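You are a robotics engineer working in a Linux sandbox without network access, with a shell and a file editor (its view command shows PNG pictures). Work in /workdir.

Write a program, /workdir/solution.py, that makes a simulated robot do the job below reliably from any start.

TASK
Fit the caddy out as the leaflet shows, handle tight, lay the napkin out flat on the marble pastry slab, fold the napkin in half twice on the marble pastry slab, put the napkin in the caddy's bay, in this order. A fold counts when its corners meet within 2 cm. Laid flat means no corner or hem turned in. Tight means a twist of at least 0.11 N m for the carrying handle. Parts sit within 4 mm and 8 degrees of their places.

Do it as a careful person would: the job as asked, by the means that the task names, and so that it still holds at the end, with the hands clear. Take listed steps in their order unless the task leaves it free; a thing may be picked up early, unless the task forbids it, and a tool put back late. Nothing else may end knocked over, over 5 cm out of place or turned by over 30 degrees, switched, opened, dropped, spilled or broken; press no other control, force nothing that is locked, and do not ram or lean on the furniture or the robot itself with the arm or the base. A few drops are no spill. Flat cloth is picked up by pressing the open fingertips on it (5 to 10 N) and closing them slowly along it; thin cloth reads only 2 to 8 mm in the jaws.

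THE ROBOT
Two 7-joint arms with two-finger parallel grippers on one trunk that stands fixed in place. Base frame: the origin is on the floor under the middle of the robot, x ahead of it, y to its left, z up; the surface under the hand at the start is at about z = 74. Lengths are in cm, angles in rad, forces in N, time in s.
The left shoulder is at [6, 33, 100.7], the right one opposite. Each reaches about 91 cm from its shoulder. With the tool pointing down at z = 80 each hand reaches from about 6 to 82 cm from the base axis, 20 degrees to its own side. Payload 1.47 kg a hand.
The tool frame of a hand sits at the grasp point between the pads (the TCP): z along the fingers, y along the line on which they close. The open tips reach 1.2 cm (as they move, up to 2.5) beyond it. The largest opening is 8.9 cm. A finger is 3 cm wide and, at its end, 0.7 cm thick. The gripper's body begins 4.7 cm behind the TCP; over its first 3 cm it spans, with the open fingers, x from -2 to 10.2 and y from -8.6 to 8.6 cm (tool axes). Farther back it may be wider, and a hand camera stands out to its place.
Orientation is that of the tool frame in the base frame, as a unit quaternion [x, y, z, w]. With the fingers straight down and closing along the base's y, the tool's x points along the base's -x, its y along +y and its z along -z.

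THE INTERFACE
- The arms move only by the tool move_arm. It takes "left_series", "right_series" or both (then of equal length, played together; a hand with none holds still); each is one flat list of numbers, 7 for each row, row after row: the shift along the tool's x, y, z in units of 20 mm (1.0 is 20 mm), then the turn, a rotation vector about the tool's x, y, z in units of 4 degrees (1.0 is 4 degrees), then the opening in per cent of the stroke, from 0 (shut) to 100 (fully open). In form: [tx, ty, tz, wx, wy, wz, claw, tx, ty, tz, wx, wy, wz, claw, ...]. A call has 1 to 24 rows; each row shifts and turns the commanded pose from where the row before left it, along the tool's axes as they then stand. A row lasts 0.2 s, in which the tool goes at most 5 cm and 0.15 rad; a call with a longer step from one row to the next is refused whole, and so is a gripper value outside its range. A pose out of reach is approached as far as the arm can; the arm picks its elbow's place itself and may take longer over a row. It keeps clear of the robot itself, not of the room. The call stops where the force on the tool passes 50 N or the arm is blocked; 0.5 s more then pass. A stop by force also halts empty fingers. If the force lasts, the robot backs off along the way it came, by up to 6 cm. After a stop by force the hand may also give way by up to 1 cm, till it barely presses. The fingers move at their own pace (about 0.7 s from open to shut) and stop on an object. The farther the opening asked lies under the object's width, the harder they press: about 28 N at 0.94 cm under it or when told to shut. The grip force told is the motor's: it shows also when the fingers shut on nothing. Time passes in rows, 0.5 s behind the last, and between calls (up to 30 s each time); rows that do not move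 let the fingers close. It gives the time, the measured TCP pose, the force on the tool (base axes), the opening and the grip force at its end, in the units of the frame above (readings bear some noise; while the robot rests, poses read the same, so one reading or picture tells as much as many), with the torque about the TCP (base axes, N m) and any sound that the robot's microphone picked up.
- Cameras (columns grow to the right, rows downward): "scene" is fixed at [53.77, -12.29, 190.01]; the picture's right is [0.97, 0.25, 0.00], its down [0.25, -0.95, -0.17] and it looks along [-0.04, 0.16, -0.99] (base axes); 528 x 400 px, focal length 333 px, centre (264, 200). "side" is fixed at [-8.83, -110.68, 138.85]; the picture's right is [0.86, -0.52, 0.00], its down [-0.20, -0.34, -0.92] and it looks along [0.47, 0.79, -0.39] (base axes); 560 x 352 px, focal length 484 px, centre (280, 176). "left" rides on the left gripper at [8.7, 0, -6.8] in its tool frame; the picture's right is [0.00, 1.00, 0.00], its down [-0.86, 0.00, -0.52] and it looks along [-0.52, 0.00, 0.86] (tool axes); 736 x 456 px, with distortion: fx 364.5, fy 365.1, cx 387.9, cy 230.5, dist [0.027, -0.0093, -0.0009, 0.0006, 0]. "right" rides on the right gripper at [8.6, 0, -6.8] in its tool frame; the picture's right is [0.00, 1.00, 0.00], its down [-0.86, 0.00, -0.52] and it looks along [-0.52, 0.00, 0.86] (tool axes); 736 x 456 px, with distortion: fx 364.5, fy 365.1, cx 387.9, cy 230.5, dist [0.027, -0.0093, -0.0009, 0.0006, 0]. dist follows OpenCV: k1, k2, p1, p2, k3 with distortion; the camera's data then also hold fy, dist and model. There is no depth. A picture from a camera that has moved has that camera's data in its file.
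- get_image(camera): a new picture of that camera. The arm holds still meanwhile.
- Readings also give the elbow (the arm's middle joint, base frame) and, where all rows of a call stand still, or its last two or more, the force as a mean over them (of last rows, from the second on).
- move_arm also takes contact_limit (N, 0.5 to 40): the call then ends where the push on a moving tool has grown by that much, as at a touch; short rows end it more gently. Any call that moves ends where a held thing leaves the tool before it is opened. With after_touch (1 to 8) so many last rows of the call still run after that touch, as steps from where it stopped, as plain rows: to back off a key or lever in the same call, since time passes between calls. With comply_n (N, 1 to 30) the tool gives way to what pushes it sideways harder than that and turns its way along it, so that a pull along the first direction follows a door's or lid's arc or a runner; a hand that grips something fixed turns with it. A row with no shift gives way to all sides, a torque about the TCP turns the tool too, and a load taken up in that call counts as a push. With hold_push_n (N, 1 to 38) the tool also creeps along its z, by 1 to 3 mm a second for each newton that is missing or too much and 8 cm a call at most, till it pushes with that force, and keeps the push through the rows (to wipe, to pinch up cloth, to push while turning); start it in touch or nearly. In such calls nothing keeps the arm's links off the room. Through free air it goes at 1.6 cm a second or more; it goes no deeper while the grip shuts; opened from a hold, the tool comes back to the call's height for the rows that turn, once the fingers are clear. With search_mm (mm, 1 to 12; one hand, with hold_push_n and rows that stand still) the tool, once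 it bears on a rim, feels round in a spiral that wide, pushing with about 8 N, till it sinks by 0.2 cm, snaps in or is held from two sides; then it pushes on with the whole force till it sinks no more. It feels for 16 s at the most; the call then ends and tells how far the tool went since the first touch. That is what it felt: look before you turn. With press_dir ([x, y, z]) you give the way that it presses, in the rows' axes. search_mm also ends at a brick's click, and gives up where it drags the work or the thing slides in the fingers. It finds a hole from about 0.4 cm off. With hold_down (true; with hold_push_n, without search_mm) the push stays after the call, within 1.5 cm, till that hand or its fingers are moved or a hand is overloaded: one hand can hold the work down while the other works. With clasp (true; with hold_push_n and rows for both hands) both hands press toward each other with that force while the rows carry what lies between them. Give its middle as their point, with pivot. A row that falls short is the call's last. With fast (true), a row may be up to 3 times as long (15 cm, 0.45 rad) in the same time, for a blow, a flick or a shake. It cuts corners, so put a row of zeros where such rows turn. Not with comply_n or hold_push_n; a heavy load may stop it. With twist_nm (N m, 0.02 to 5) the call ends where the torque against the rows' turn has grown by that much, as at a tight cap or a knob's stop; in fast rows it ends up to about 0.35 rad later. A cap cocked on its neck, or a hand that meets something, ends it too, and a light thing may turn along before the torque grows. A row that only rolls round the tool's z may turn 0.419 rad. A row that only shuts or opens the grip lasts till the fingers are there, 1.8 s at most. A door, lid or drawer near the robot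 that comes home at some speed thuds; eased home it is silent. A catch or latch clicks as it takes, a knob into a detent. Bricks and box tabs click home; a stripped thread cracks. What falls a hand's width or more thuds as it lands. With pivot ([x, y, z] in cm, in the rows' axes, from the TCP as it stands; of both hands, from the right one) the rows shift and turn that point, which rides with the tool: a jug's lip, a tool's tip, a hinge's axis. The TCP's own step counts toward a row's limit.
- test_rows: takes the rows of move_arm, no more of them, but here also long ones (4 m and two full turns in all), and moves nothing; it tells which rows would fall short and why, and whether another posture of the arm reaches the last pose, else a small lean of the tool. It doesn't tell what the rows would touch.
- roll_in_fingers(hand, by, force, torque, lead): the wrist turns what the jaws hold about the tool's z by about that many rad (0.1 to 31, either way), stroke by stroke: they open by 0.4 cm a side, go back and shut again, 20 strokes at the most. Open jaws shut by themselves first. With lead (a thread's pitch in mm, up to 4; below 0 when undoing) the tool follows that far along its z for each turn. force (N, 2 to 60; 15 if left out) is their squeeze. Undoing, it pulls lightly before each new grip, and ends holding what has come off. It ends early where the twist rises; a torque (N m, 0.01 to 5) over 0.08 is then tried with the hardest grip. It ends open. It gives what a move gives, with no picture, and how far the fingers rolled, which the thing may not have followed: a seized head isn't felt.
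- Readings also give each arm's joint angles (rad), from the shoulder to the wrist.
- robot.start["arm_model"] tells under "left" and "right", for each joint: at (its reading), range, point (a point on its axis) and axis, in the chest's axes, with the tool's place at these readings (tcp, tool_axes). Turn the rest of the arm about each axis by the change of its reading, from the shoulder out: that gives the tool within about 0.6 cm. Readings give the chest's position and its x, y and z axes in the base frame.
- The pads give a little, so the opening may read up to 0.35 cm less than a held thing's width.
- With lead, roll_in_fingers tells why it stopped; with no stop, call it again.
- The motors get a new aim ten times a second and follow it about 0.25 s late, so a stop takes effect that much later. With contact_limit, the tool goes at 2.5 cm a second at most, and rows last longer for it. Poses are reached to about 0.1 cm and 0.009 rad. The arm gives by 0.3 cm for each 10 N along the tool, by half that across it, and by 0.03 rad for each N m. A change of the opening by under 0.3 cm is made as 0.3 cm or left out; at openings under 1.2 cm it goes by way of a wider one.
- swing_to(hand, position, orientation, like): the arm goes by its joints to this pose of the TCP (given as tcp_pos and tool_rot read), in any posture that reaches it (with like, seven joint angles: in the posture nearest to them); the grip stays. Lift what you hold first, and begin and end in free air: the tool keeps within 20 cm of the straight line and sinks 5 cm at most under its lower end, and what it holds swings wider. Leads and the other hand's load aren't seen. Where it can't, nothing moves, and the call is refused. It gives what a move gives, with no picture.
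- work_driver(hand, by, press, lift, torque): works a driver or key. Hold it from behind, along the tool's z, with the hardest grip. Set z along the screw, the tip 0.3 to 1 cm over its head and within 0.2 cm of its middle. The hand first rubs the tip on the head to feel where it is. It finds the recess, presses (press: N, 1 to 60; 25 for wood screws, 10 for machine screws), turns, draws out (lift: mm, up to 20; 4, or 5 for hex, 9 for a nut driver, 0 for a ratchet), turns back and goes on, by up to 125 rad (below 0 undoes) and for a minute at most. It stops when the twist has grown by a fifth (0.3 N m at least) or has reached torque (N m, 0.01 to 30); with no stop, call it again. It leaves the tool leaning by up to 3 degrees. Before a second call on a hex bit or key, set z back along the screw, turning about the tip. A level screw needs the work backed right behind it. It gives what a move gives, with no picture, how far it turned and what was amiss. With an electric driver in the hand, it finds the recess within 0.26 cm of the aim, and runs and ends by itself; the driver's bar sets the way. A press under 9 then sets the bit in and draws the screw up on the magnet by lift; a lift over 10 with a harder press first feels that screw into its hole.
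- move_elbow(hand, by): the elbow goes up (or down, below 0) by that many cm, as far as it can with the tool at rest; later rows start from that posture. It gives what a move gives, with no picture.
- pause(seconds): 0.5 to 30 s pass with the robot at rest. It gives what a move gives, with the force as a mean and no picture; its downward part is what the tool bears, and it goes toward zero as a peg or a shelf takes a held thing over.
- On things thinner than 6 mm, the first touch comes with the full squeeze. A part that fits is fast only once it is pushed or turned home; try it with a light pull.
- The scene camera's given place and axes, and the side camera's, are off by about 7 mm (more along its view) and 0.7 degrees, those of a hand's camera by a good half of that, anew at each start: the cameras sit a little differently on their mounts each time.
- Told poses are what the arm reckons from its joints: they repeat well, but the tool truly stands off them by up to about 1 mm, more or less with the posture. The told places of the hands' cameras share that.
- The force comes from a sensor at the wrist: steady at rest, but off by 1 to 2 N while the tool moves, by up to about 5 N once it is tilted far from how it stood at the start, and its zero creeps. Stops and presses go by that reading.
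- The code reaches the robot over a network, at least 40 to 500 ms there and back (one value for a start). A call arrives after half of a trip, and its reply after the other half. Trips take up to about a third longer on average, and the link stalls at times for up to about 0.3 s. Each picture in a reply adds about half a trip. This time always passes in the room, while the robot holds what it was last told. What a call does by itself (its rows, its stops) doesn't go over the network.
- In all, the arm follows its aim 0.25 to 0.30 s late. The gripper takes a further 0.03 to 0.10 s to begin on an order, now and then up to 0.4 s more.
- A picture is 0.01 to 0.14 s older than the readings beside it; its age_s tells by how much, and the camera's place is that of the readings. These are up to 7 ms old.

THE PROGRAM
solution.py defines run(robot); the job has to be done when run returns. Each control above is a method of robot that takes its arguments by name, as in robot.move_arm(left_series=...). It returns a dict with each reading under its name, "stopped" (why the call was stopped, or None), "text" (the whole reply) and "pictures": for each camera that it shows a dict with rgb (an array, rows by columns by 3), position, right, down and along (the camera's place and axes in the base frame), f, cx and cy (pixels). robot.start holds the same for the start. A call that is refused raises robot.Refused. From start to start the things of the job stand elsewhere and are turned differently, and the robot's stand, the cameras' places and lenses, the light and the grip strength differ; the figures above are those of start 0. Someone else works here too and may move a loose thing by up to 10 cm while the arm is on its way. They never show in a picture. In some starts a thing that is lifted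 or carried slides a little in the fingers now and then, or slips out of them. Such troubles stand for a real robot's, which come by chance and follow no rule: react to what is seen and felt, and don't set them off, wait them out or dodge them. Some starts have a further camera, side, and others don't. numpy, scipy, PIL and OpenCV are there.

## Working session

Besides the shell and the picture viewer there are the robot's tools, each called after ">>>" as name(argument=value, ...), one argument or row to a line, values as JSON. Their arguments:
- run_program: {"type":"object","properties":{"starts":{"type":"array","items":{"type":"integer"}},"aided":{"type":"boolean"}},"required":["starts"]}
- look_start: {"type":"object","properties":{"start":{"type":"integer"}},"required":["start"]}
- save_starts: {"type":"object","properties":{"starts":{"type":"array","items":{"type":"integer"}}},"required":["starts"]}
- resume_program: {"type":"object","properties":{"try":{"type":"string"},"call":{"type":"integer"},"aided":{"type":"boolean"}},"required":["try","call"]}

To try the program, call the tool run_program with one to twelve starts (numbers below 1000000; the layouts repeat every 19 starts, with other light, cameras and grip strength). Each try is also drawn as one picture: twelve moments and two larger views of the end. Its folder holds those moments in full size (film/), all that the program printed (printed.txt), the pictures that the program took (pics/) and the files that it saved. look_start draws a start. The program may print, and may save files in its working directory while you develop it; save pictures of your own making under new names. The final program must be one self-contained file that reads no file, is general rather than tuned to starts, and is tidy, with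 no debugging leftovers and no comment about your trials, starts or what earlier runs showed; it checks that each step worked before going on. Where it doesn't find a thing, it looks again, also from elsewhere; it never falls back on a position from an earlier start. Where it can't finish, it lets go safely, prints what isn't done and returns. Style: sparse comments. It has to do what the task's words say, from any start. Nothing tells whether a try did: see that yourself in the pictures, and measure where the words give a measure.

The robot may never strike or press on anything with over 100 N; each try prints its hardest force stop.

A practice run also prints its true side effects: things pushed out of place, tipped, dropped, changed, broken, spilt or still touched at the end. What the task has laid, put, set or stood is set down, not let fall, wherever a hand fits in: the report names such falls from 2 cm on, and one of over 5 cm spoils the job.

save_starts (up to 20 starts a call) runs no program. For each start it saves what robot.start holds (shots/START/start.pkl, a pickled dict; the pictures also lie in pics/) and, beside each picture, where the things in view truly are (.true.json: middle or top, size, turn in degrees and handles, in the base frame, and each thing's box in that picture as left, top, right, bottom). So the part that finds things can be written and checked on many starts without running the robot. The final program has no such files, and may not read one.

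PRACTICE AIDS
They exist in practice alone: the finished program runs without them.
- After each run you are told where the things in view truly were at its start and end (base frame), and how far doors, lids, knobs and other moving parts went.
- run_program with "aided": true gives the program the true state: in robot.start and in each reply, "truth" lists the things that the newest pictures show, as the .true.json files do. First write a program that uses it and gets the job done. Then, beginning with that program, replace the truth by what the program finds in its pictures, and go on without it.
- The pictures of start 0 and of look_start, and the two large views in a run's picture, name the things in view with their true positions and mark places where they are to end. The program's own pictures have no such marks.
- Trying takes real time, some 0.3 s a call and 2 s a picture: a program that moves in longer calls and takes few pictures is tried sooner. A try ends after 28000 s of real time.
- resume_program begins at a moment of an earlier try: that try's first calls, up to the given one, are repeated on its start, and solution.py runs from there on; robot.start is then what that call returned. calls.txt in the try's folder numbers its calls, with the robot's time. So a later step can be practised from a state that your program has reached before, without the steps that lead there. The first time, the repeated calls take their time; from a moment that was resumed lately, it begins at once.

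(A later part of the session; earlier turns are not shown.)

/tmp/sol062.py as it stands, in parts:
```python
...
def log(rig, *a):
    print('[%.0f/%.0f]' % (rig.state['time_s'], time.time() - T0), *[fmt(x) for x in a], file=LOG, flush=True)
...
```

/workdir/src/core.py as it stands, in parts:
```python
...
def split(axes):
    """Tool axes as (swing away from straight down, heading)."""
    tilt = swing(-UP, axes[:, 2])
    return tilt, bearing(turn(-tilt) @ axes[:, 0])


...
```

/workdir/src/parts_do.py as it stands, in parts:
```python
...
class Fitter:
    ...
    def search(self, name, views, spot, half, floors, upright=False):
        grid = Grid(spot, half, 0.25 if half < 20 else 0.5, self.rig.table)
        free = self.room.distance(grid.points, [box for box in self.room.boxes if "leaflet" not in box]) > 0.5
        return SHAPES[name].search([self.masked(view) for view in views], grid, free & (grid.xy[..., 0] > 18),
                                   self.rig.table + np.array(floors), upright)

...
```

```bash
cd /workdir; cat > q12.py <<'E'
import glob,sys,re,ast,numpy as np
for run in sys.argv[1:]:
    for f in sorted(glob.glob(f'runs/{run}_start*/log.txt')):
        s=int(f.split('start')[1].split('/')[0]); last=''
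        for l in open(f):
            m=re.search(r'\] LAY (\w+)',l)
            if m and m[1]!='touch': last=m[1]
            m=re.search(r'LOOK (\d+) open (\S+) top \S+ gaps (\[.*?\]).*size (\[.*?\]) edges (\[.*?\]) dents (\[.*?\])',l)
            if m and last in('fold','stow') and 0.2<float(m[2])<0.32: print('%.1f'%max(ast.literal_eval(m[3])),run,s,last,m[4],m[5],m[6])
E
python q12.py 061 062 063 064 065 066 | sort -n | awk '$1<5'; cat src/parts_do.py
```

```text
0.7 066 202 fold [16.34, 16.42] [16.28, 16.15, 16.35, 16.66] [0.3, 0.1, 0.2, 0.2]
0.8 062 63 stow [16.65, 16.91] [16.42, 16.99, 16.83, 16.9] [0.4, 0.3, 0.3, 0.4]
0.8 064 109 fold [16.38, 16.7] [16.81, 16.77, 15.98, 16.61] [0.1, 0.3, 0.3, 0.4]
0.8 066 195 fold [16.75, 16.5] [16.82, 16.47, 16.63, 16.51] [0.2, 0.5, 0.6, 0.2]
1.0 064 125 fold [16.75, 16.5] [16.92, 16.5, 16.6, 16.51] [0.2, 0.6, 0.5, 0.1]
1.0 066 195 stow [16.84, 16.95] [17.0, 16.82, 16.68, 17.13] [0.4, 0.1, 0.2, 0.2]
1.1 062 60 fold [16.38, 16.82] [16.57, 16.88, 16.25, 16.77] [0.3, 0.1, 0.3, 0.4]
1.1 062 69 stow [16.71, 17.04] [16.85, 17.01, 16.6, 17.09] [0.2, 0.3, 0.2, 0.3]
1.1 066 193 stow [16.95, 16.95] [16.65, 17.22, 17.35, 16.66] [0.5, 0.1, 0.2, 0.2]
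1.1 066 224 fold [16.63, 16.62] [16.47, 16.32, 16.77, 16.85] [0.2, 0.2, 0.4, 0.3]
1.2 062 67 stow [17.0, 16.86] [17.03, 16.9, 16.97, 16.73] [0.1, 0.3, 0.4, 0.2]
1.2 062 75 fold [16.37, 16.65] [16.72, 16.33, 16.07, 16.98] [0.4, 0.2, 0.0, 0.2]
1.2 063 94 fold [16.52, 16.68] [16.65, 16.74, 16.42, 16.6] [0.4, 0.1, 0.5, 0.3]
1.2 064 125 stow [16.78, 16.99] [16.99, 16.75, 16.59, 17.32] [0.4, 0.2, 0.1, 0.2]
1.2 066 193 fold [16.86, 16.74] [16.93, 16.43, 16.81, 17.0] [0.1, 0.5, 0.6, 0.2]
1.3 061 64 fold [16.61, 16.42] [16.68, 15.77, 16.52, 16.91] [0.6, 0.1, 0.4, 0.3]
1.3 062 60 stow [16.94, 17.13] [16.89, 17.0, 17.04, 17.27] [0.4, 0.3, 0.2, 0.4]
1.3 063 76 fold [16.52, 16.48] [16.5, 15.87, 16.63, 16.97] [0.4, 0.1, 0.4, 0.2]
1.3 063 83 fold [16.52, 16.3] [16.53, 15.81, 16.53, 16.86] [0.3, 0.2, 0.3, 0.5]
1.4 062 75 stow [16.86, 16.96] [16.84, 16.98, 16.91, 16.95] [0.2, 0.2, 0.2, 0.4]
1.4 064 109 stow [16.88, 16.73] [16.82, 16.88, 17.03, 16.25] [0.2, 0.2, 0.2, 0.4]
1.5 062 65 fold [16.74, 16.36] [16.74, 16.07, 16.62, 16.58] [0.1, 0.4, 0.3, 0.1]
1.5 064 107 fold [16.57, 16.43] [16.41, 16.24, 16.69, 16.57] [0.0, 0.3, 0.6, 0.1]
1.6 061 58 stow [15.38, 15.68] [15.19, 15.56, 15.55, 15.78] [0.0, 0.0, 0.1, 0.2]
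1.6 062 65 stow [16.84, 17.19] [16.62, 17.15, 17.05, 17.23] [0.3, 0.3, 0.2, 0.3]
1.6 063 93 fold [16.43, 16.47] [16.26, 16.12, 16.56, 16.79] [0.2, 0.1, 0.2, 0.3]
1.6 064 107 stow [16.67, 16.99] [16.57, 17.2, 16.8, 16.73] [0.3, 0.2, 0.3, 0.2]
1.6 066 196 stow [16.66, 17.07] [16.45, 17.17, 16.83, 16.99] [0.2, 0.5, 0.2, 0.0]
1.7 063 83 stow [16.67, 16.81] [16.57, 17.0, 16.77, 16.55] [0.4, 0.4, 0.3, 0.3]
1.7 066 196 fold [16.44, 16.41] [16.72, 16.45, 16.22, 16.38] [0.2, 0.2, 0.2, 0.1]
1.8 062 69 fold [16.71, 16.51] [16.61, 16.42, 16.67, 16.61] [0.1, 0.1, 0.4, 0.2]
1.9 061 58 fold [16.85, 16.24] [16.83, 16.1, 16.83, 16.38] [0.1, 0.2, 0.3, 0.4]
1.9 066 202 stow [16.67, 16.95] [16.71, 17.03, 16.61, 16.97] [1.0, 0.1, 0.3, 0.1]
2.1 063 83 stow [16.02, 16.42] [16.07, 16.06, 15.89, 16.73] [0.4, 0.1, 0.3, 0.0]
2.1 063 94 stow [16.6, 16.79] [16.65, 16.79, 16.55, 16.76] [0.3, 0.1, 0.1, 0.4]
2.2 062 63 fold [16.43, 16.62] [16.49, 16.65, 16.49, 16.56] [0.2, 0.4, 0.7, 0.3]
2.2 063 78 stow [16.56, 16.33] [16.67, 15.85, 16.42, 16.85] [0.6, 0.2, 1.0, 0.1]
2.2 066 201 fold [16.08, 17.03] [16.15, 16.64, 16.01, 17.37] [0.3, 0.1, 0.5, 0.0]
2.4 063 77 fold [16.74, 16.51] [16.53, 16.43, 16.88, 16.53] [0.3, 0.8, 0.9, 0.0]
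2.4 063 78 stow [16.52, 16.69] [16.42, 16.89, 16.68, 16.4] [0.4, 0.6, 1.2, 0.1]
2.4 063 78 stow [16.73, 17.59] [16.44, 17.08, 17.09, 18.16] [1.1, 0.1, 0.3, 0.2]
2.4 063 80 fold [16.4, 16.83] [16.75, 16.75, 16.09, 16.9] [0.4, 0.1, 0.1, 0.5]
2.4 063 89 fold [16.36, 16.93] [16.65, 16.72, 16.16, 17.07] [0.5, 0.1, 0.3, 0.2]
2.5 063 79 stow [17.1, 16.31] [17.15, 16.81, 17.06, 15.91] [0.4, 0.4, 0.2, 0.0]
2.5 063 80 stow [16.39, 16.35] [16.28, 15.98, 16.56, 16.59] [0.5, 0.1, 0.3, 0.6]
2.5 063 81 stow [16.39, 16.86] [16.65, 16.77, 16.13, 17.04] [0.2, 0.4, 0.7, 0.6]
2.5 063 94 stow [16.17, 16.37] [16.05, 16.25, 16.14, 16.45] [0.2, 0.0, 0.3, 0.1]
2.5 066 194 fold [16.54, 16.62] [16.9, 16.55, 16.28, 16.64] [0.2, 0.7, 0.8, 0.1]
2.6 063 81 fold [16.47, 16.45] [16.38, 16.36, 16.57, 16.45] [0.2, 0.0, 0.7, 0.2]
2.6 064 103 fold [17.25, 16.5] [17.59, 16.24, 17.01, 16.68] [0.5, 0.4, 0.3, 0.1]
2.7 062 67 fold [16.6, 16.53] [16.77, 16.21, 16.33, 16.97] [0.1, 0.6, 0.4, 0.2]
2.7 063 79 stow [16.57, 16.49] [16.35, 16.54, 16.77, 16.49] [0.1, 0.1, 0.8, 0.2]
2.7 063 81 stow [16.13, 16.44] [16.03, 16.62, 16.18, 16.27] [0.1, 0.1, 0.8, 0.0]
2.7 066 194 stow [16.31, 16.88] [16.95, 17.19, 15.62, 16.74] [0.2, 0.5, 0.4, 0.1]
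2.8 066 201 stow [16.83, 17.19] [17.48, 17.72, 16.19, 16.69] [0.0, 0.6, 0.2, 0.4]
3.0 063 89 stow [16.79, 17.09] [16.85, 16.79, 16.66, 17.55] [0.2, 0.3, 0.1, 0.6]
3.0 063 93 stow [16.5, 16.44] [16.34, 16.25, 16.72, 16.63] [0.4, 0.1, 0.6, 0.2]
3.1 063 76 stow [16.17, 16.45] [16.13, 16.13, 16.13, 16.66] [0.3, 0.2, 0.3, 0.1]
3.1 063 93 stow [16.82, 17.26] [16.6, 17.41, 17.02, 17.18] [0.1, 0.2, 0.3, 0.2]
3.1 064 104 fold [16.35, 16.22] [16.78, 16.02, 16.32, 16.85] [0.2, 0.5, 0.1, 1.6]
3.3 063 77 stow [16.61, 16.38] [16.26, 16.06, 16.87, 16.71] [0.3, 0.9, 0.6, 0.1]
3.3 063 78 fold [16.54, 16.55] [16.57, 16.31, 16.64, 16.72] [0.2, 0.2, 1.1, 0.2]
3.4 063 77 stow [16.68, 17.07] [16.46, 16.94, 16.9, 17.23] [0.3, 0.1, 0.5, 0.2]
3.6 063 85 stow [16.25, 17.02] [16.65, 16.95, 15.53, 17.18] [0.5, 0.4, 0.2, 0.3]
3.9 063 85 fold [16.79, 16.41] [16.67, 16.24, 16.91, 16.62] [0.1, 0.1, 0.6, 0.3]
3.9 063 85 stow [15.91, 16.37] [15.82, 16.17, 15.88, 16.59] [0.3, 0.2, 0.4, 0.2]
4.1 066 204 fold [16.54, 16.12] [16.56, 15.96, 16.57, 16.33] [1.0, 0.2, 0.3, 0.4]
4.3 063 76 stow [17.13, 16.48] [16.82, 15.66, 17.52, 17.22] [0.3, 0.1, 0.5, 0.3]
4.6 064 111 fold [16.48, 16.36] [16.58, 16.06, 16.38, 16.82] [0.2, 0.4, 0.2, 0.3]
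# ---------------------------------------------------------------- fitting the caddy out

# For each part: how far above its foot the fingertips end, and its width there.
GRASPS = {"handle": (6.8, 2.6), "salt shaker": (2.1, 3.4), "pepper shaker": (2.1, 3.4),
          "toothpick holder": (2.0, 2.8), "mustard pot": (1.8, 4.4), "lid": (1.25, 1.4)}
DEPTHS = dict.fromkeys(HOLES, 1.2) | {"handle": 0.8, "lid": 0.63}
# How far a part has to sink to be in its hole, and where to try for the hole.
SUNK = dict.fromkeys(HOLES, 0.6) | {"handle": 0.35, "lid": 0.3}
PECKS = [at(radius * ray(2 * np.pi * i / count), 0) for radius, count in ((0, 1), (0.2, 6), (0, 1), (0.4, 9)) for i in range(count)]
# Heights over the table of the table, the board, the bay's floor, the caddy's top, and of the handle in its block.
LEVELS, BLOCK = np.array([0.0, 1.0, CADDY_TOP - BAY_DEPTH, CADDY_TOP]), 1.8
LEVEL = np.eye(3)[:2]
# How far the fingers may stand off a part's axis: to set it upright, and only to move it while it lies.
COCKS, CROSSWISE = (0, 0.2, -0.2, 0.35, -0.35, 0.55, 0.7, -0.55, -0.7), (1.57, -1.57, 1.25, -1.25, 1.9, -1.9)
HOVER = 3.2
TWIST, PITCH_MM = 0.16, 1.0


def percent(width):
    return min(100 * width / STROKE, 100)


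class Fitter:
    """Puts the parts into the caddy with one hand, in the leaflet's order."""

    def __init__(self, rig, room, slab, views):
        self.rig, self.room, self.slab, self.hand = rig, room, slab, "left"
        self.top, self.caddy = rig.table + CADDY_TOP, None
        self.places, self.hints, self.seated = {}, {}, set()
        self.load, self.tight = None, False
        self.find_caddy([view for view in views if view.hand])

    def free_holes(self):
        return [name for name in HOLES if name not in self.seated]

    def seat(self, name):
        if name == "lid":
            return Place(self.seat("mustard pot").along(SHAPES["mustard pot"].height - DEPTHS[name]))
        return Place(at(self.caddy.world((HOLES[name][0], HOLE_ROW)), self.top - DEPTHS[name]))

    def in_seat(self, name, place):
        offset = place.foot - self.seat(name).foot
        return norm(offset[:2]) < 0.4 and abs(offset[2]) < (0.7 if name == "handle" else 0.3) and place.tilt < 0.1

    def note_caddy(self, caddy):
        self.caddy = caddy
        width, length = CADDY
        for name, centre, size in (("row", (0, HOLE_ROW), (width, 5.8)), ("end", (0, 0.4 - length / 2), (width, 0.8)),
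                                   ("side", (width / 2 - 0.4, 0), (0.8, length)),
                                   ("other side", (0.4 - width / 2, 0), (0.8, length))):
            self.room.add("caddy " + name, Rect(caddy.world(centre), caddy.angle, size), self.top)
        for name in self.seated:
            self.note(name, self.seat(name))

    def shift_caddy(self, shift):
        self.note_caddy(Rect(self.caddy.centre + shift[:2], self.caddy.angle, CADDY))

    def note(self, name, place):
        shape, self.places[name] = SHAPES[name], place
        middle, lean = place.along(shape.height / 2), math.sin(place.tilt)
        self.room.add(name, Rect(middle, bearing(place.axis), (shape.height * lean, 0)),
                      max(place.along(shape.height)[2], place.foot[2]) + shape.radius * lean, shape.radius)

    def note_found(self, name, place):
        """Notes a loose part; an upright one stands on a surface of known height."""
        levels = self.rig.table + (np.array([BLOCK]) if name == "handle" else LEVELS)
        level = levels[np.argmin(abs(levels - place.foot[2]))]
        if place.tilt < 0.1 and abs(level - place.foot[2]) < 0.4 and not self.in_seat(name, place):
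            place = Place(at(place.along(SHAPES[name].height / 2), level))
            if name == "handle":
                self.room.add("block", Rect(place.foot, 0), level + 0.8, 3.2)
        self.note(name, place)

    def forget(self, name):
        if name in self.places:
            self.hints[name] = self.places.pop(name).along(SHAPES[name].height / 2)
        self.room.boxes.pop(name, None)
        self.seated.discard(name)

    def masked(self, view, before=None, but=()):
        """A picture without the known parts, or without those that stand before a place."""
        far = np.inf if before is None else norm(before - view.origin)
        return view.without([hull for name, place in self.places.items() for hull in SHAPES[name].hulls(place)
                             if name not in but and norm(place.along(SHAPES[name].height) - view.origin) < far])

    def find_caddy(self, views=()):
        first = self.caddy.centre if self.caddy else self.slab.centre + (0, 40)
        for spot in [None] * bool(views) + [first + shift for shift in ((0, 0), (10, -12), (-5, 15))]:
            if spot is not None:
                views = [self.room.view(self.hand, spot, 46, offset) for offset in ((-6, 0), (6, -12))]
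            caddy = find_caddy(views, self.rig.table, self.free_holes(), self.caddy)
            log(self.rig, 'caddy', find_caddy.info, caddy and (caddy.centre, np.degrees(caddy.angle)), TRUTH.get('table caddy'))
            if caddy:
                return self.note_caddy(caddy)
        raise Failed("the caddy was not found")

    def follow_caddy(self, view, holes):
        """Fits the caddy anew to a close picture; tells whether it is there."""
        views, old = [self.masked(view)], self.caddy
        for steps, least in (((0,), 0.62), ((0, -0.7, 0.7, -1.4, 1.4), 0.5)):
            guesses = [Rect(old.centre + shift, old.angle, CADDY) for shift in lattice(steps, steps)]
            caddy, share = fit_caddy(views, guesses, self.rig.table, holes, 0.35)
            log(self.rig, ' caddy', caddy.centre - old.centre, np.degrees(caddy.angle - old.angle), share)
            if share > least + 0.15 * (norm(caddy.centre - old.centre) > 0.5):
                self.note_caddy(caddy)
                return True
        return False

    def search(self, name, views, spot, half, floors, upright=False):
        grid = Grid(spot, half, 0.25 if half < 20 else 0.5, self.rig.table)
        free = self.room.distance(grid.points, [box for box in self.room.boxes if "leaflet" not in box]) > 0.5
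        return SHAPES[name].search([self.masked(view) for view in views], grid, free & (grid.xy[..., 0] > 18),
                                   self.rig.table + np.array(floors), upright)

    def sweep(self, spot):
        """Looks at a wide area from three sides; notes the parts that clearly stand there, and hints of the others."""
        views = [self.room.view(self.hand, spot + (ahead, 0), 46, offset)
                 for ahead, offset in ((4, (-8, -22)), (7, (5, 0)), (0, (-2, 20)))]
        for upright in (True, False):
            for name in [name for name in SHAPES if name not in self.places]:
                place = self.search(name, views, spot, 36, (0, 1, 1.7), upright)
                log(self.rig, 'found', NPIC[0], name, place.foot, place.axis, place.edges, place.score, 'ERR', err(name, place))
                if upright and place.edges > 0.6 and place.score > 0.61:
                    self.note_found(name, place)
                elif not upright and place.score > 0.4:
                    self.hints[name] = place.along(SHAPES[name].height / 2)

    def study(self, name):
        """Looks closely at where a part was last seen, for the part in any position."""
        spot, seat = self.hints.pop(name), self.seat(name)
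        out = self.rig.outward(self.hand, spot)
        views = [self.room.view(self.hand, spot, 30, 12 * ray(out + side)) for side in (-1.9, 0, 1.9)]
        place = SHAPES[name].settle([self.masked(view, seat.along(SHAPES[name].height / 2)) for view in views], seat,
                                    (0.25, 0.25, 0.02), 0.25 * LEVEL, DEPTHS[name] + 0.02)
        if not (place.edges > 0.55 and place.score > 0.5 and self.in_seat(name, place)):
            place = self.search(name, views, spot, 14, [*LEVELS, seat.foot[2] - self.rig.table])
        log(self.rig, 'studied', NPIC[0], name, place.foot, place.axis, place.edges, place.score, 'ERR', err(name, place))
        if place.edges > 0.5 and place.score > 0.45:
            self.note_found(name, place)

    def locate(self, name):
        away = unit(self.caddy.centre - self.slab.centre)
        for shift in (None, 20 * away, (0, 0), 38 * away, 20 * away + (16, 0), 20 * away - (16, 0), -30 * away):
            if name not in self.places and shift is not None:
                self.hints.clear()
                self.sweep(self.caddy.centre + shift)
            for other in [other for other in SHAPES if other in self.hints]:
                self.study(other)
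            if name in self.places:
                return self.places[name]
        raise Failed(f"the {name} was not found")

    def best_pose(self, name, feet, turns, held, front, floor, cost=0.0):
        """Of the poses that put a held part's foot at these places, turned so, the one with most room."""
        rig, hand = self.rig, self.hand
        axes = turns @ held[1].T
        positions = feet - axes @ held[0]
        margin = np.minimum(self.room.margins(hand, positions, axes, front, [name], floor),
                            self.room.margins(hand, positions + 6 * UP, axes, front, [name]))
        wrist = np.array([wrap(split(r)[1] - rig.outward(hand, p)) for p, r in zip(positions, axes)])
        margin = np.minimum(margin, 10 * (WRIST_RANGE - abs(wrist)))
< truncated lines 231-257 >
...owest,
                                                cost + 0.5 * (gap < 1.5)), width + gap))
        return max(options, key=lambda option: option[0])

    def take(self, name):
        """Grips a part where a last look shows it; gives its place."""
        rig, hand, shape = self.rig, self.hand, SHAPES[name]
        before = self.places[name]
        ways = [self.grasp(name, before, COCKS)]
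        if ways[0][1] < 0.1 and before.tilt > 1:
            ways.append(self.grasp(name, before, CROSSWISE))
        _, margin, (position, axes), opening = max(ways, key=lambda way: way[1])
        log(rig, ' grasp', margin, position, split(axes), opening, len(ways))
        if margin < -0.7:
            raise Failed(f"there is no room to take the {name}")
        back = UP * (shape.height - GRASPS[name][0] + 3.0 if before.tilt < 1 else 6.0)
        self.room.reach(hand, (position + back, axes), percent(opening))
        view = self.masked(rig.look(hand), before.along(shape.height / 2), [name])
        place = shape.settle([view], before, (0.3, 0.15, 0.03) if before.tilt > 1e-4 else (0.3, 0.04, 0.002),
                             0.35 * LEVEL, 0.75 if name == "handle" else -1.0)
        log(rig, 'close', NPIC[0], name, place.foot - before.foot, place.axis, place.edges, place.score, 'ERR', err(name, place))
        if not place.shown or norm(place.foot - before.foot) > 0.9:
            raise Halted(f"the {name} is not where it was")
        self.note(name, place)
        change = turn(swing(before.axis, place.axis))
        position, axes = place.foot + change @ (position - before.foot), change @ axes
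        rig.go(hand, (position + back - 1.5 * UP, axes))
        if rig.go(hand, (position, axes), step=0.6, contact_limit=4) and rig.pose(hand)[0][2] > position[2] + 0.6:
            raise Halted("the fingers met something")
        rig.go(hand, (None, None, 0))
        log(rig, ' shut', rig.width(hand), rig.force(hand), rig.pose(hand)[0] - position)
        self.check_hold(name)
        return place

    def holds(self, name):
        return abs(self.rig.width(self.hand) - GRASPS[name][1] + 0.05) < 0.4

    def check_hold(self, name):
        if not self.holds(name):
            raise Halted(f"the {name} is not in the fingers")

    def held(self, place):
        """A part's foot and axes as seen from the tool."""
        position, axes = self.rig.pose(self.hand)
        return axes.T @ (place.foot - position), axes.T @ turn(swing(UP, place.axis))

    def placed(self, held):
        position, axes = self.rig.pose(self.hand)
        return Place(position + axes @ held[0], axes @ held[1][:, 2])

    def carry(self, name, held, pose):
        shape = SHAPES[name]
        load = [(*(held[0] + z * held[1][:, 2]), shape.radius) for z in np.arange(0, shape.height, 1.5)]
        front = np.concatenate([finger_shape(GRASPS[name][1]), load])
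        self.room.travel(self.hand, pose, front, self.top + 1.0, [name], wanted=1.2)
        self.check_hold(name)

    def inspect(self, name, held):
        """Looks at the held part and at where it goes; gives how it is held."""
        rig, shape = self.rig, SHAPES[name]
        view, expected = rig.look(self.hand), self.placed(held)
        clear = self.masked(view, expected.along(shape.height / 2), [name])
        place = shape.settle([clear], expected, (0.25, 0.03, 0.02 if name == "handle" else 0.004), 0.25 * view.pose[1].T[:1])
        log(rig, 'held', NPIC[0], name, view.pose[1].T @ (place.foot - expected.foot), place.axis - expected.axis, place.edges, place.score, 'ERR', err(name, place), rig.width(self.hand))
        if not place.shown or norm(place.foot - expected.foot) > 0.35:
            slid = [shape.refine([clear], Place(expected.along(-drop), expected.axis), (0.08, 0.3, 0.004), (8, 5, 3))
                    for drop in np.arange(0, 3.0, 0.3)]
            place = max([place, *slid], key=lambda fit: fit.edges + fit.score + 0.12 * (fit is place))
            log(rig, ' SLID', view.pose[1].T @ (place.foot - expected.foot), place.edges, place.score, 'ERR', err(name, place))
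        if place.edges < 0.3:
            raise Halted(f"the {name} lies askew in the fingers")
        self.note(name, place)
        if name == "lid":
            seat = self.seat("mustard pot")
            pot = SHAPES["mustard pot"].settle([self.masked(view, but=["mustard pot"])], seat, (0.3, 0.04, 0.002),
                                               0.3 * LEVEL, DEPTHS["mustard pot"])
            log(rig, ' pot', pot.foot - seat.foot, pot.edges, 'ERR', err('mustard pot', pot))
            if pot.edges > 0.5:
                self.shift_caddy(pot.foot - seat.foot)
                return self.held(place)
        elif self.follow_caddy(view, self.free_holes()):
            return self.held(place)
        raise Halted("the caddy is not where it was")

    def press(self):
        self.rig.play({self.hand: [[0] * 7] * 7}, hold_push_n=6, press_dir=list(self.rig.pose(self.hand)[1].T @ -UP))

    def caught(self, free):
        """Whether the held part, just off what it bore on, is held from both sides; if so it is pressed home."""
        rig, (position, axes) = self.rig, self.rig.pose(self.hand)
        position, side, pushes = position + 0.3 * UP, at(unit(axes[:2, 1]), 0), []
        for shift in (0.3, -0.3):
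            rig.go(self.hand, (position + 0.5 * shift * side,), (position + shift * side,), (), (), ())
            pushes.append((rig.force(self.hand) - free) @ side)
        rig.go(self.hand, (position + 0.3 * (pushes[0] + pushes[1]) / (abs(pushes[0]) + abs(pushes[1]) + 2) * side,))
        log(rig, ' caught', pushes, free)
        if caught := min(-pushes[0], pushes[1]) > 1.2:
            self.press()
        return caught

    def lower(self, name, held, foot, pecks):
        """Lowers the held part upright until it bears, at one place after another.

        Gives None once it has sunk in, else how far over its seat it seems to bear.
        """
        rig, hand, heights = self.rig, self.hand, []
        axes, free = turn(swing(self.placed(held).axis, UP)) @ rig.pose(hand)[1], rig.force(hand)
        for shift in pecks:
            position = foot + shift - axes @ held[0]
            hover = position + (max([DEPTHS[name], *heights]) + 0.6) * UP
            rig.go(hand, rig.above(hand, hover[2] - rig.table), (hover, axes), (), step=1.5)
            rig.go(hand, (position - 3.0 * UP, axes), step=0.2, contact_limit=3)
            log(rig, ' lowered', self.placed(held).foot - foot, rig.force(hand))
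            if self.placed(held).foot[2] - foot[2] > 0.25:
                self.press()
                log(rig, ' pressed', self.placed(held).foot - foot, rig.force(hand))
            self.check_hold(name)
            heights.append(height := self.placed(held).foot[2] - foot[2])
            if abs(height) < 0.25 or height < np.median(heights) - SUNK[name]:
                return None
            if (len(heights) == 1 or abs(height - DEPTHS[name]) > 0.12) and self.caught(free):
                return None
        return np.median(heights)

    def release(self, name):
        rig, hand = self.rig, self.hand
        self.load = None
        rig.move([{hand: (None, None, percent(max(rig.width(hand), GRASPS[name][1]) + 0.9)), "rows": 3}])
        height = rig.pose(hand)[0][2] - rig.table + SHAPES[name].height - GRASPS[name][0] + 3.0
        rig.go(hand, rig.above(hand, min(height, 20)), step=2.5)

    def tighten(self):
        """Screws the handle in, if the fingers are in line with it."""
        rig, rolled, self.load = self.rig, 0.0, None
        for _ in range(3 * (norm(split(rig.pose(self.hand)[1])[0]) < 0.08)):
            stopped = rig.call("roll_in_fingers", hand=self.hand, by=25, force=20, torque=TWIST, lead=PITCH_MM)
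            log(rig, 'roll', rig.pose(self.hand)[0], rig.width(self.hand), stopped, rig.state.get("fingers rolled"))
            rolled += abs(float(rig.state["fingers rolled"]))
            again, self.tight = self.tight, "torque asked for" in (stopped or "")
            if self.tight and (again or rolled > 12) or "nothing" in (stopped or ""):
                return

    def set_aside(self, name, held):
        """Sets a part down in the bay for another grip: upright, or lying so that its top is within reach."""
        rig, hand, shape, now = self.rig, self.hand, SHAPES[name], self.placed(held)
        spot = at(self.caddy.world(BAY_CENTRE), self.top - BAY_DEPTH)
        lying = now.tilt > 1 and (abs(held[1][2, 2]) < 0.55 or name == "handle")
        options = [] if lying else [self.setting(name, held, spot, spot[2])[::2]]
        for angle in np.radians(np.arange(0, 360 * lying, 20)):
            axis = at(ray(angle), 0)
            place = Place(spot + shape.radius * UP - shape.height / 2 * axis, axis)
            change = turn((angle - bearing(now.axis)) * UP) @ turn(swing(now.axis, at(unit(now.axis[:2]), 0)))
            merit, _, pose = self.best_pose(name, place.foot, (change @ rig.pose(hand)[1] @ held[1])[None], held,
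                                            finger_shape(GRASPS[name][1] + 0.9), spot[2])
            options.append((merit + self.grasp(name, place, (0.7, -0.7))[0], pose))
        position, axes = max(options, key=lambda option: option[0])[1]
        log(rig, ' aside', [option[0] for option in options], position, split(axes))
        self.carry(name, held, (position + HOVER * UP, axes))
        rig.go(hand, (position - 1.5 * UP, axes), step=0.2, contact_limit=3)
        self.note(name, self.placed(held))
        self.load = None
        raise Halted(f"the {name} needs another grip")

    def put(self, name, taken):
        """Takes the held part into its seat. Where it bears too high or low, it has slid in the fingers."""
        rig, hand, held, axis = self.rig, self.hand, taken, taken[1][:, 2]
        _, margin, pose = self.setting(name, held, self.seat(name).foot, self.top)
        log(rig, ' setting', margin, pose[0], split(pose[1]))
        if margin < 0.1 or abs(axis[2]) < 0.55:
            self.set_aside(name, held)
        for pecks in (PECKS[:1], PECKS[:8], PECKS):
            self.carry(name, held, (self.seat(name).along(DEPTHS[name] + HOVER) - pose[1] @ held[0], pose[1]))
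            held = self.inspect(name, held)
            if (height := self.lower(name, held, self.seat(name).foot, pecks)) is None:
                self.note(name, self.placed(held))
                return self.shift_caddy(self.placed(held).foot - self.seat(name).foot)
            rig.go(hand, (rig.pose(hand)[0] + HOVER * UP,), step=1.5)
            if abs(height - DEPTHS[name]) > 0.12:
                held = taken[0] - max((taken[0] - held[0]) @ axis + height - DEPTHS[name], 0) * axis, taken[1]
        raise Halted(f"the {name} does not go in")

    def seen(self, name, view):
        """Where a picture shows a part that should sit in its place."""
        seat = self.seat(name)
        place = SHAPES[name].settle([self.masked(view, seat.along(SHAPES[name].height / 2), [name, "mustard pot"])],
                                    seat, (0.25, 0.25, 0.02), 0.25 * LEVEL, DEPTHS[name] + 0.02)
        log(self.rig, 'seated', NPIC[0], name, place.foot - seat.foot, place.tilt, place.edges, place.score, 'ERR', err(name, place), 'GOAL', err(name, seat))
        return place

    def sits(self, name, view):
        place = self.seen(name, view)
        return place.shown and self.in_seat(name, place)

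    def confirm(self, name):
        """Checks with the hand just above it that a part sits in its place."""
        view = self.rig.look(self.hand)
        self.note(name, self.seat(name))
        holes = [hole for hole in self.free_holes() if hole != name]
        if holes and not self.follow_caddy(view, holes) or not self.sits(name, view):
            raise Halted(f"the {name} does not sit in its place")

    def misplaced(self):
        """Looks the fitted caddy over; gives the loose parts that show in their places from no side.

        The lid stands for the pot that it hides.
        """
        names = [name for name in SHAPES if name not in ("handle", "mustard pot")]
        self.room.park(OTHER[self.hand])
        for offset in ((0, -16), (0, 14), (-12, -8), (12, 8)):
            view = self.room.view(self.hand, self.caddy.world((0, HOLE_ROW - 3)), 36, offset @ self.caddy.axes)
            if not self.follow_caddy(view, []):
                self.find_caddy()
            shifts = [place.foot - self.seat(name).foot for name in SHAPES if (place := self.seen(name, view)).shown]
            if len(shifts) > 2:
                self.shift_caddy(np.median(shifts, 0))
            if not (names := [name for name in names if not self.sits(name, view)]):
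                break
        return names

    def recover(self, name):
        """Sets a part that is still held back where it came from, and gets the hand clear."""
        rig, hand = self.rig, self.hand
        if self.load and self.holds(name):
            held, (position, axes), place = self.load
            if self.room.wound(hand, 2.5):
                self.room.unwind(hand)
            self.carry(name, held, (position + 2.0 * UP, axes))
            rig.go(hand, (position - 0.5 * UP,), step=0.2, contact_limit=3)
            self.note(name, place)
        elif self.load:
            self.note(name, self.placed(self.load[0]))
        with suppress(Short):
            self.release(name)
        self.forget(name)
        self.room.straighten(hand)
        self.find_caddy()

    def fit(self, name):
        rig, hand = self.rig, self.hand
        if name == "handle" and self.tight:
            return
        entered = self.in_seat(name, self.locate(name))
        if entered and name != "handle":
            return
        place = self.take(name)
        if not entered:
            self.load = self.held(place), rig.pose(hand), place
            self.put(name, self.load[0])
        if name == "handle":
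            self.tighten()
        self.release(name)
        self.confirm(name)
        if name == "handle" and not self.tight:
            raise Halted("the handle is not tight")

    def fit_firmly(self, name):
        for again in range(10):
            with suppress(Halted):
                if again:
                    self.recover(name)
                self.fit(name)
                self.seated.add(name)
                return self.note(name, self.seat(name))
        with suppress(Halted):
            self.recover(name)
        raise Failed(f"the {name} could not be put in its place")

    def fit_out(self):
        """Fits the parts that are missing, until a look shows them all in their places."""
        for _ in range(3):
            for name in SHAPES:
                if name not in self.seated:
                    self.fit_firmly(name)
            if not (names := self.misplaced()):
                return
            for name in names:
                self.forget(name)
        raise Failed("not shown in place: " + ", ".join(names))
```

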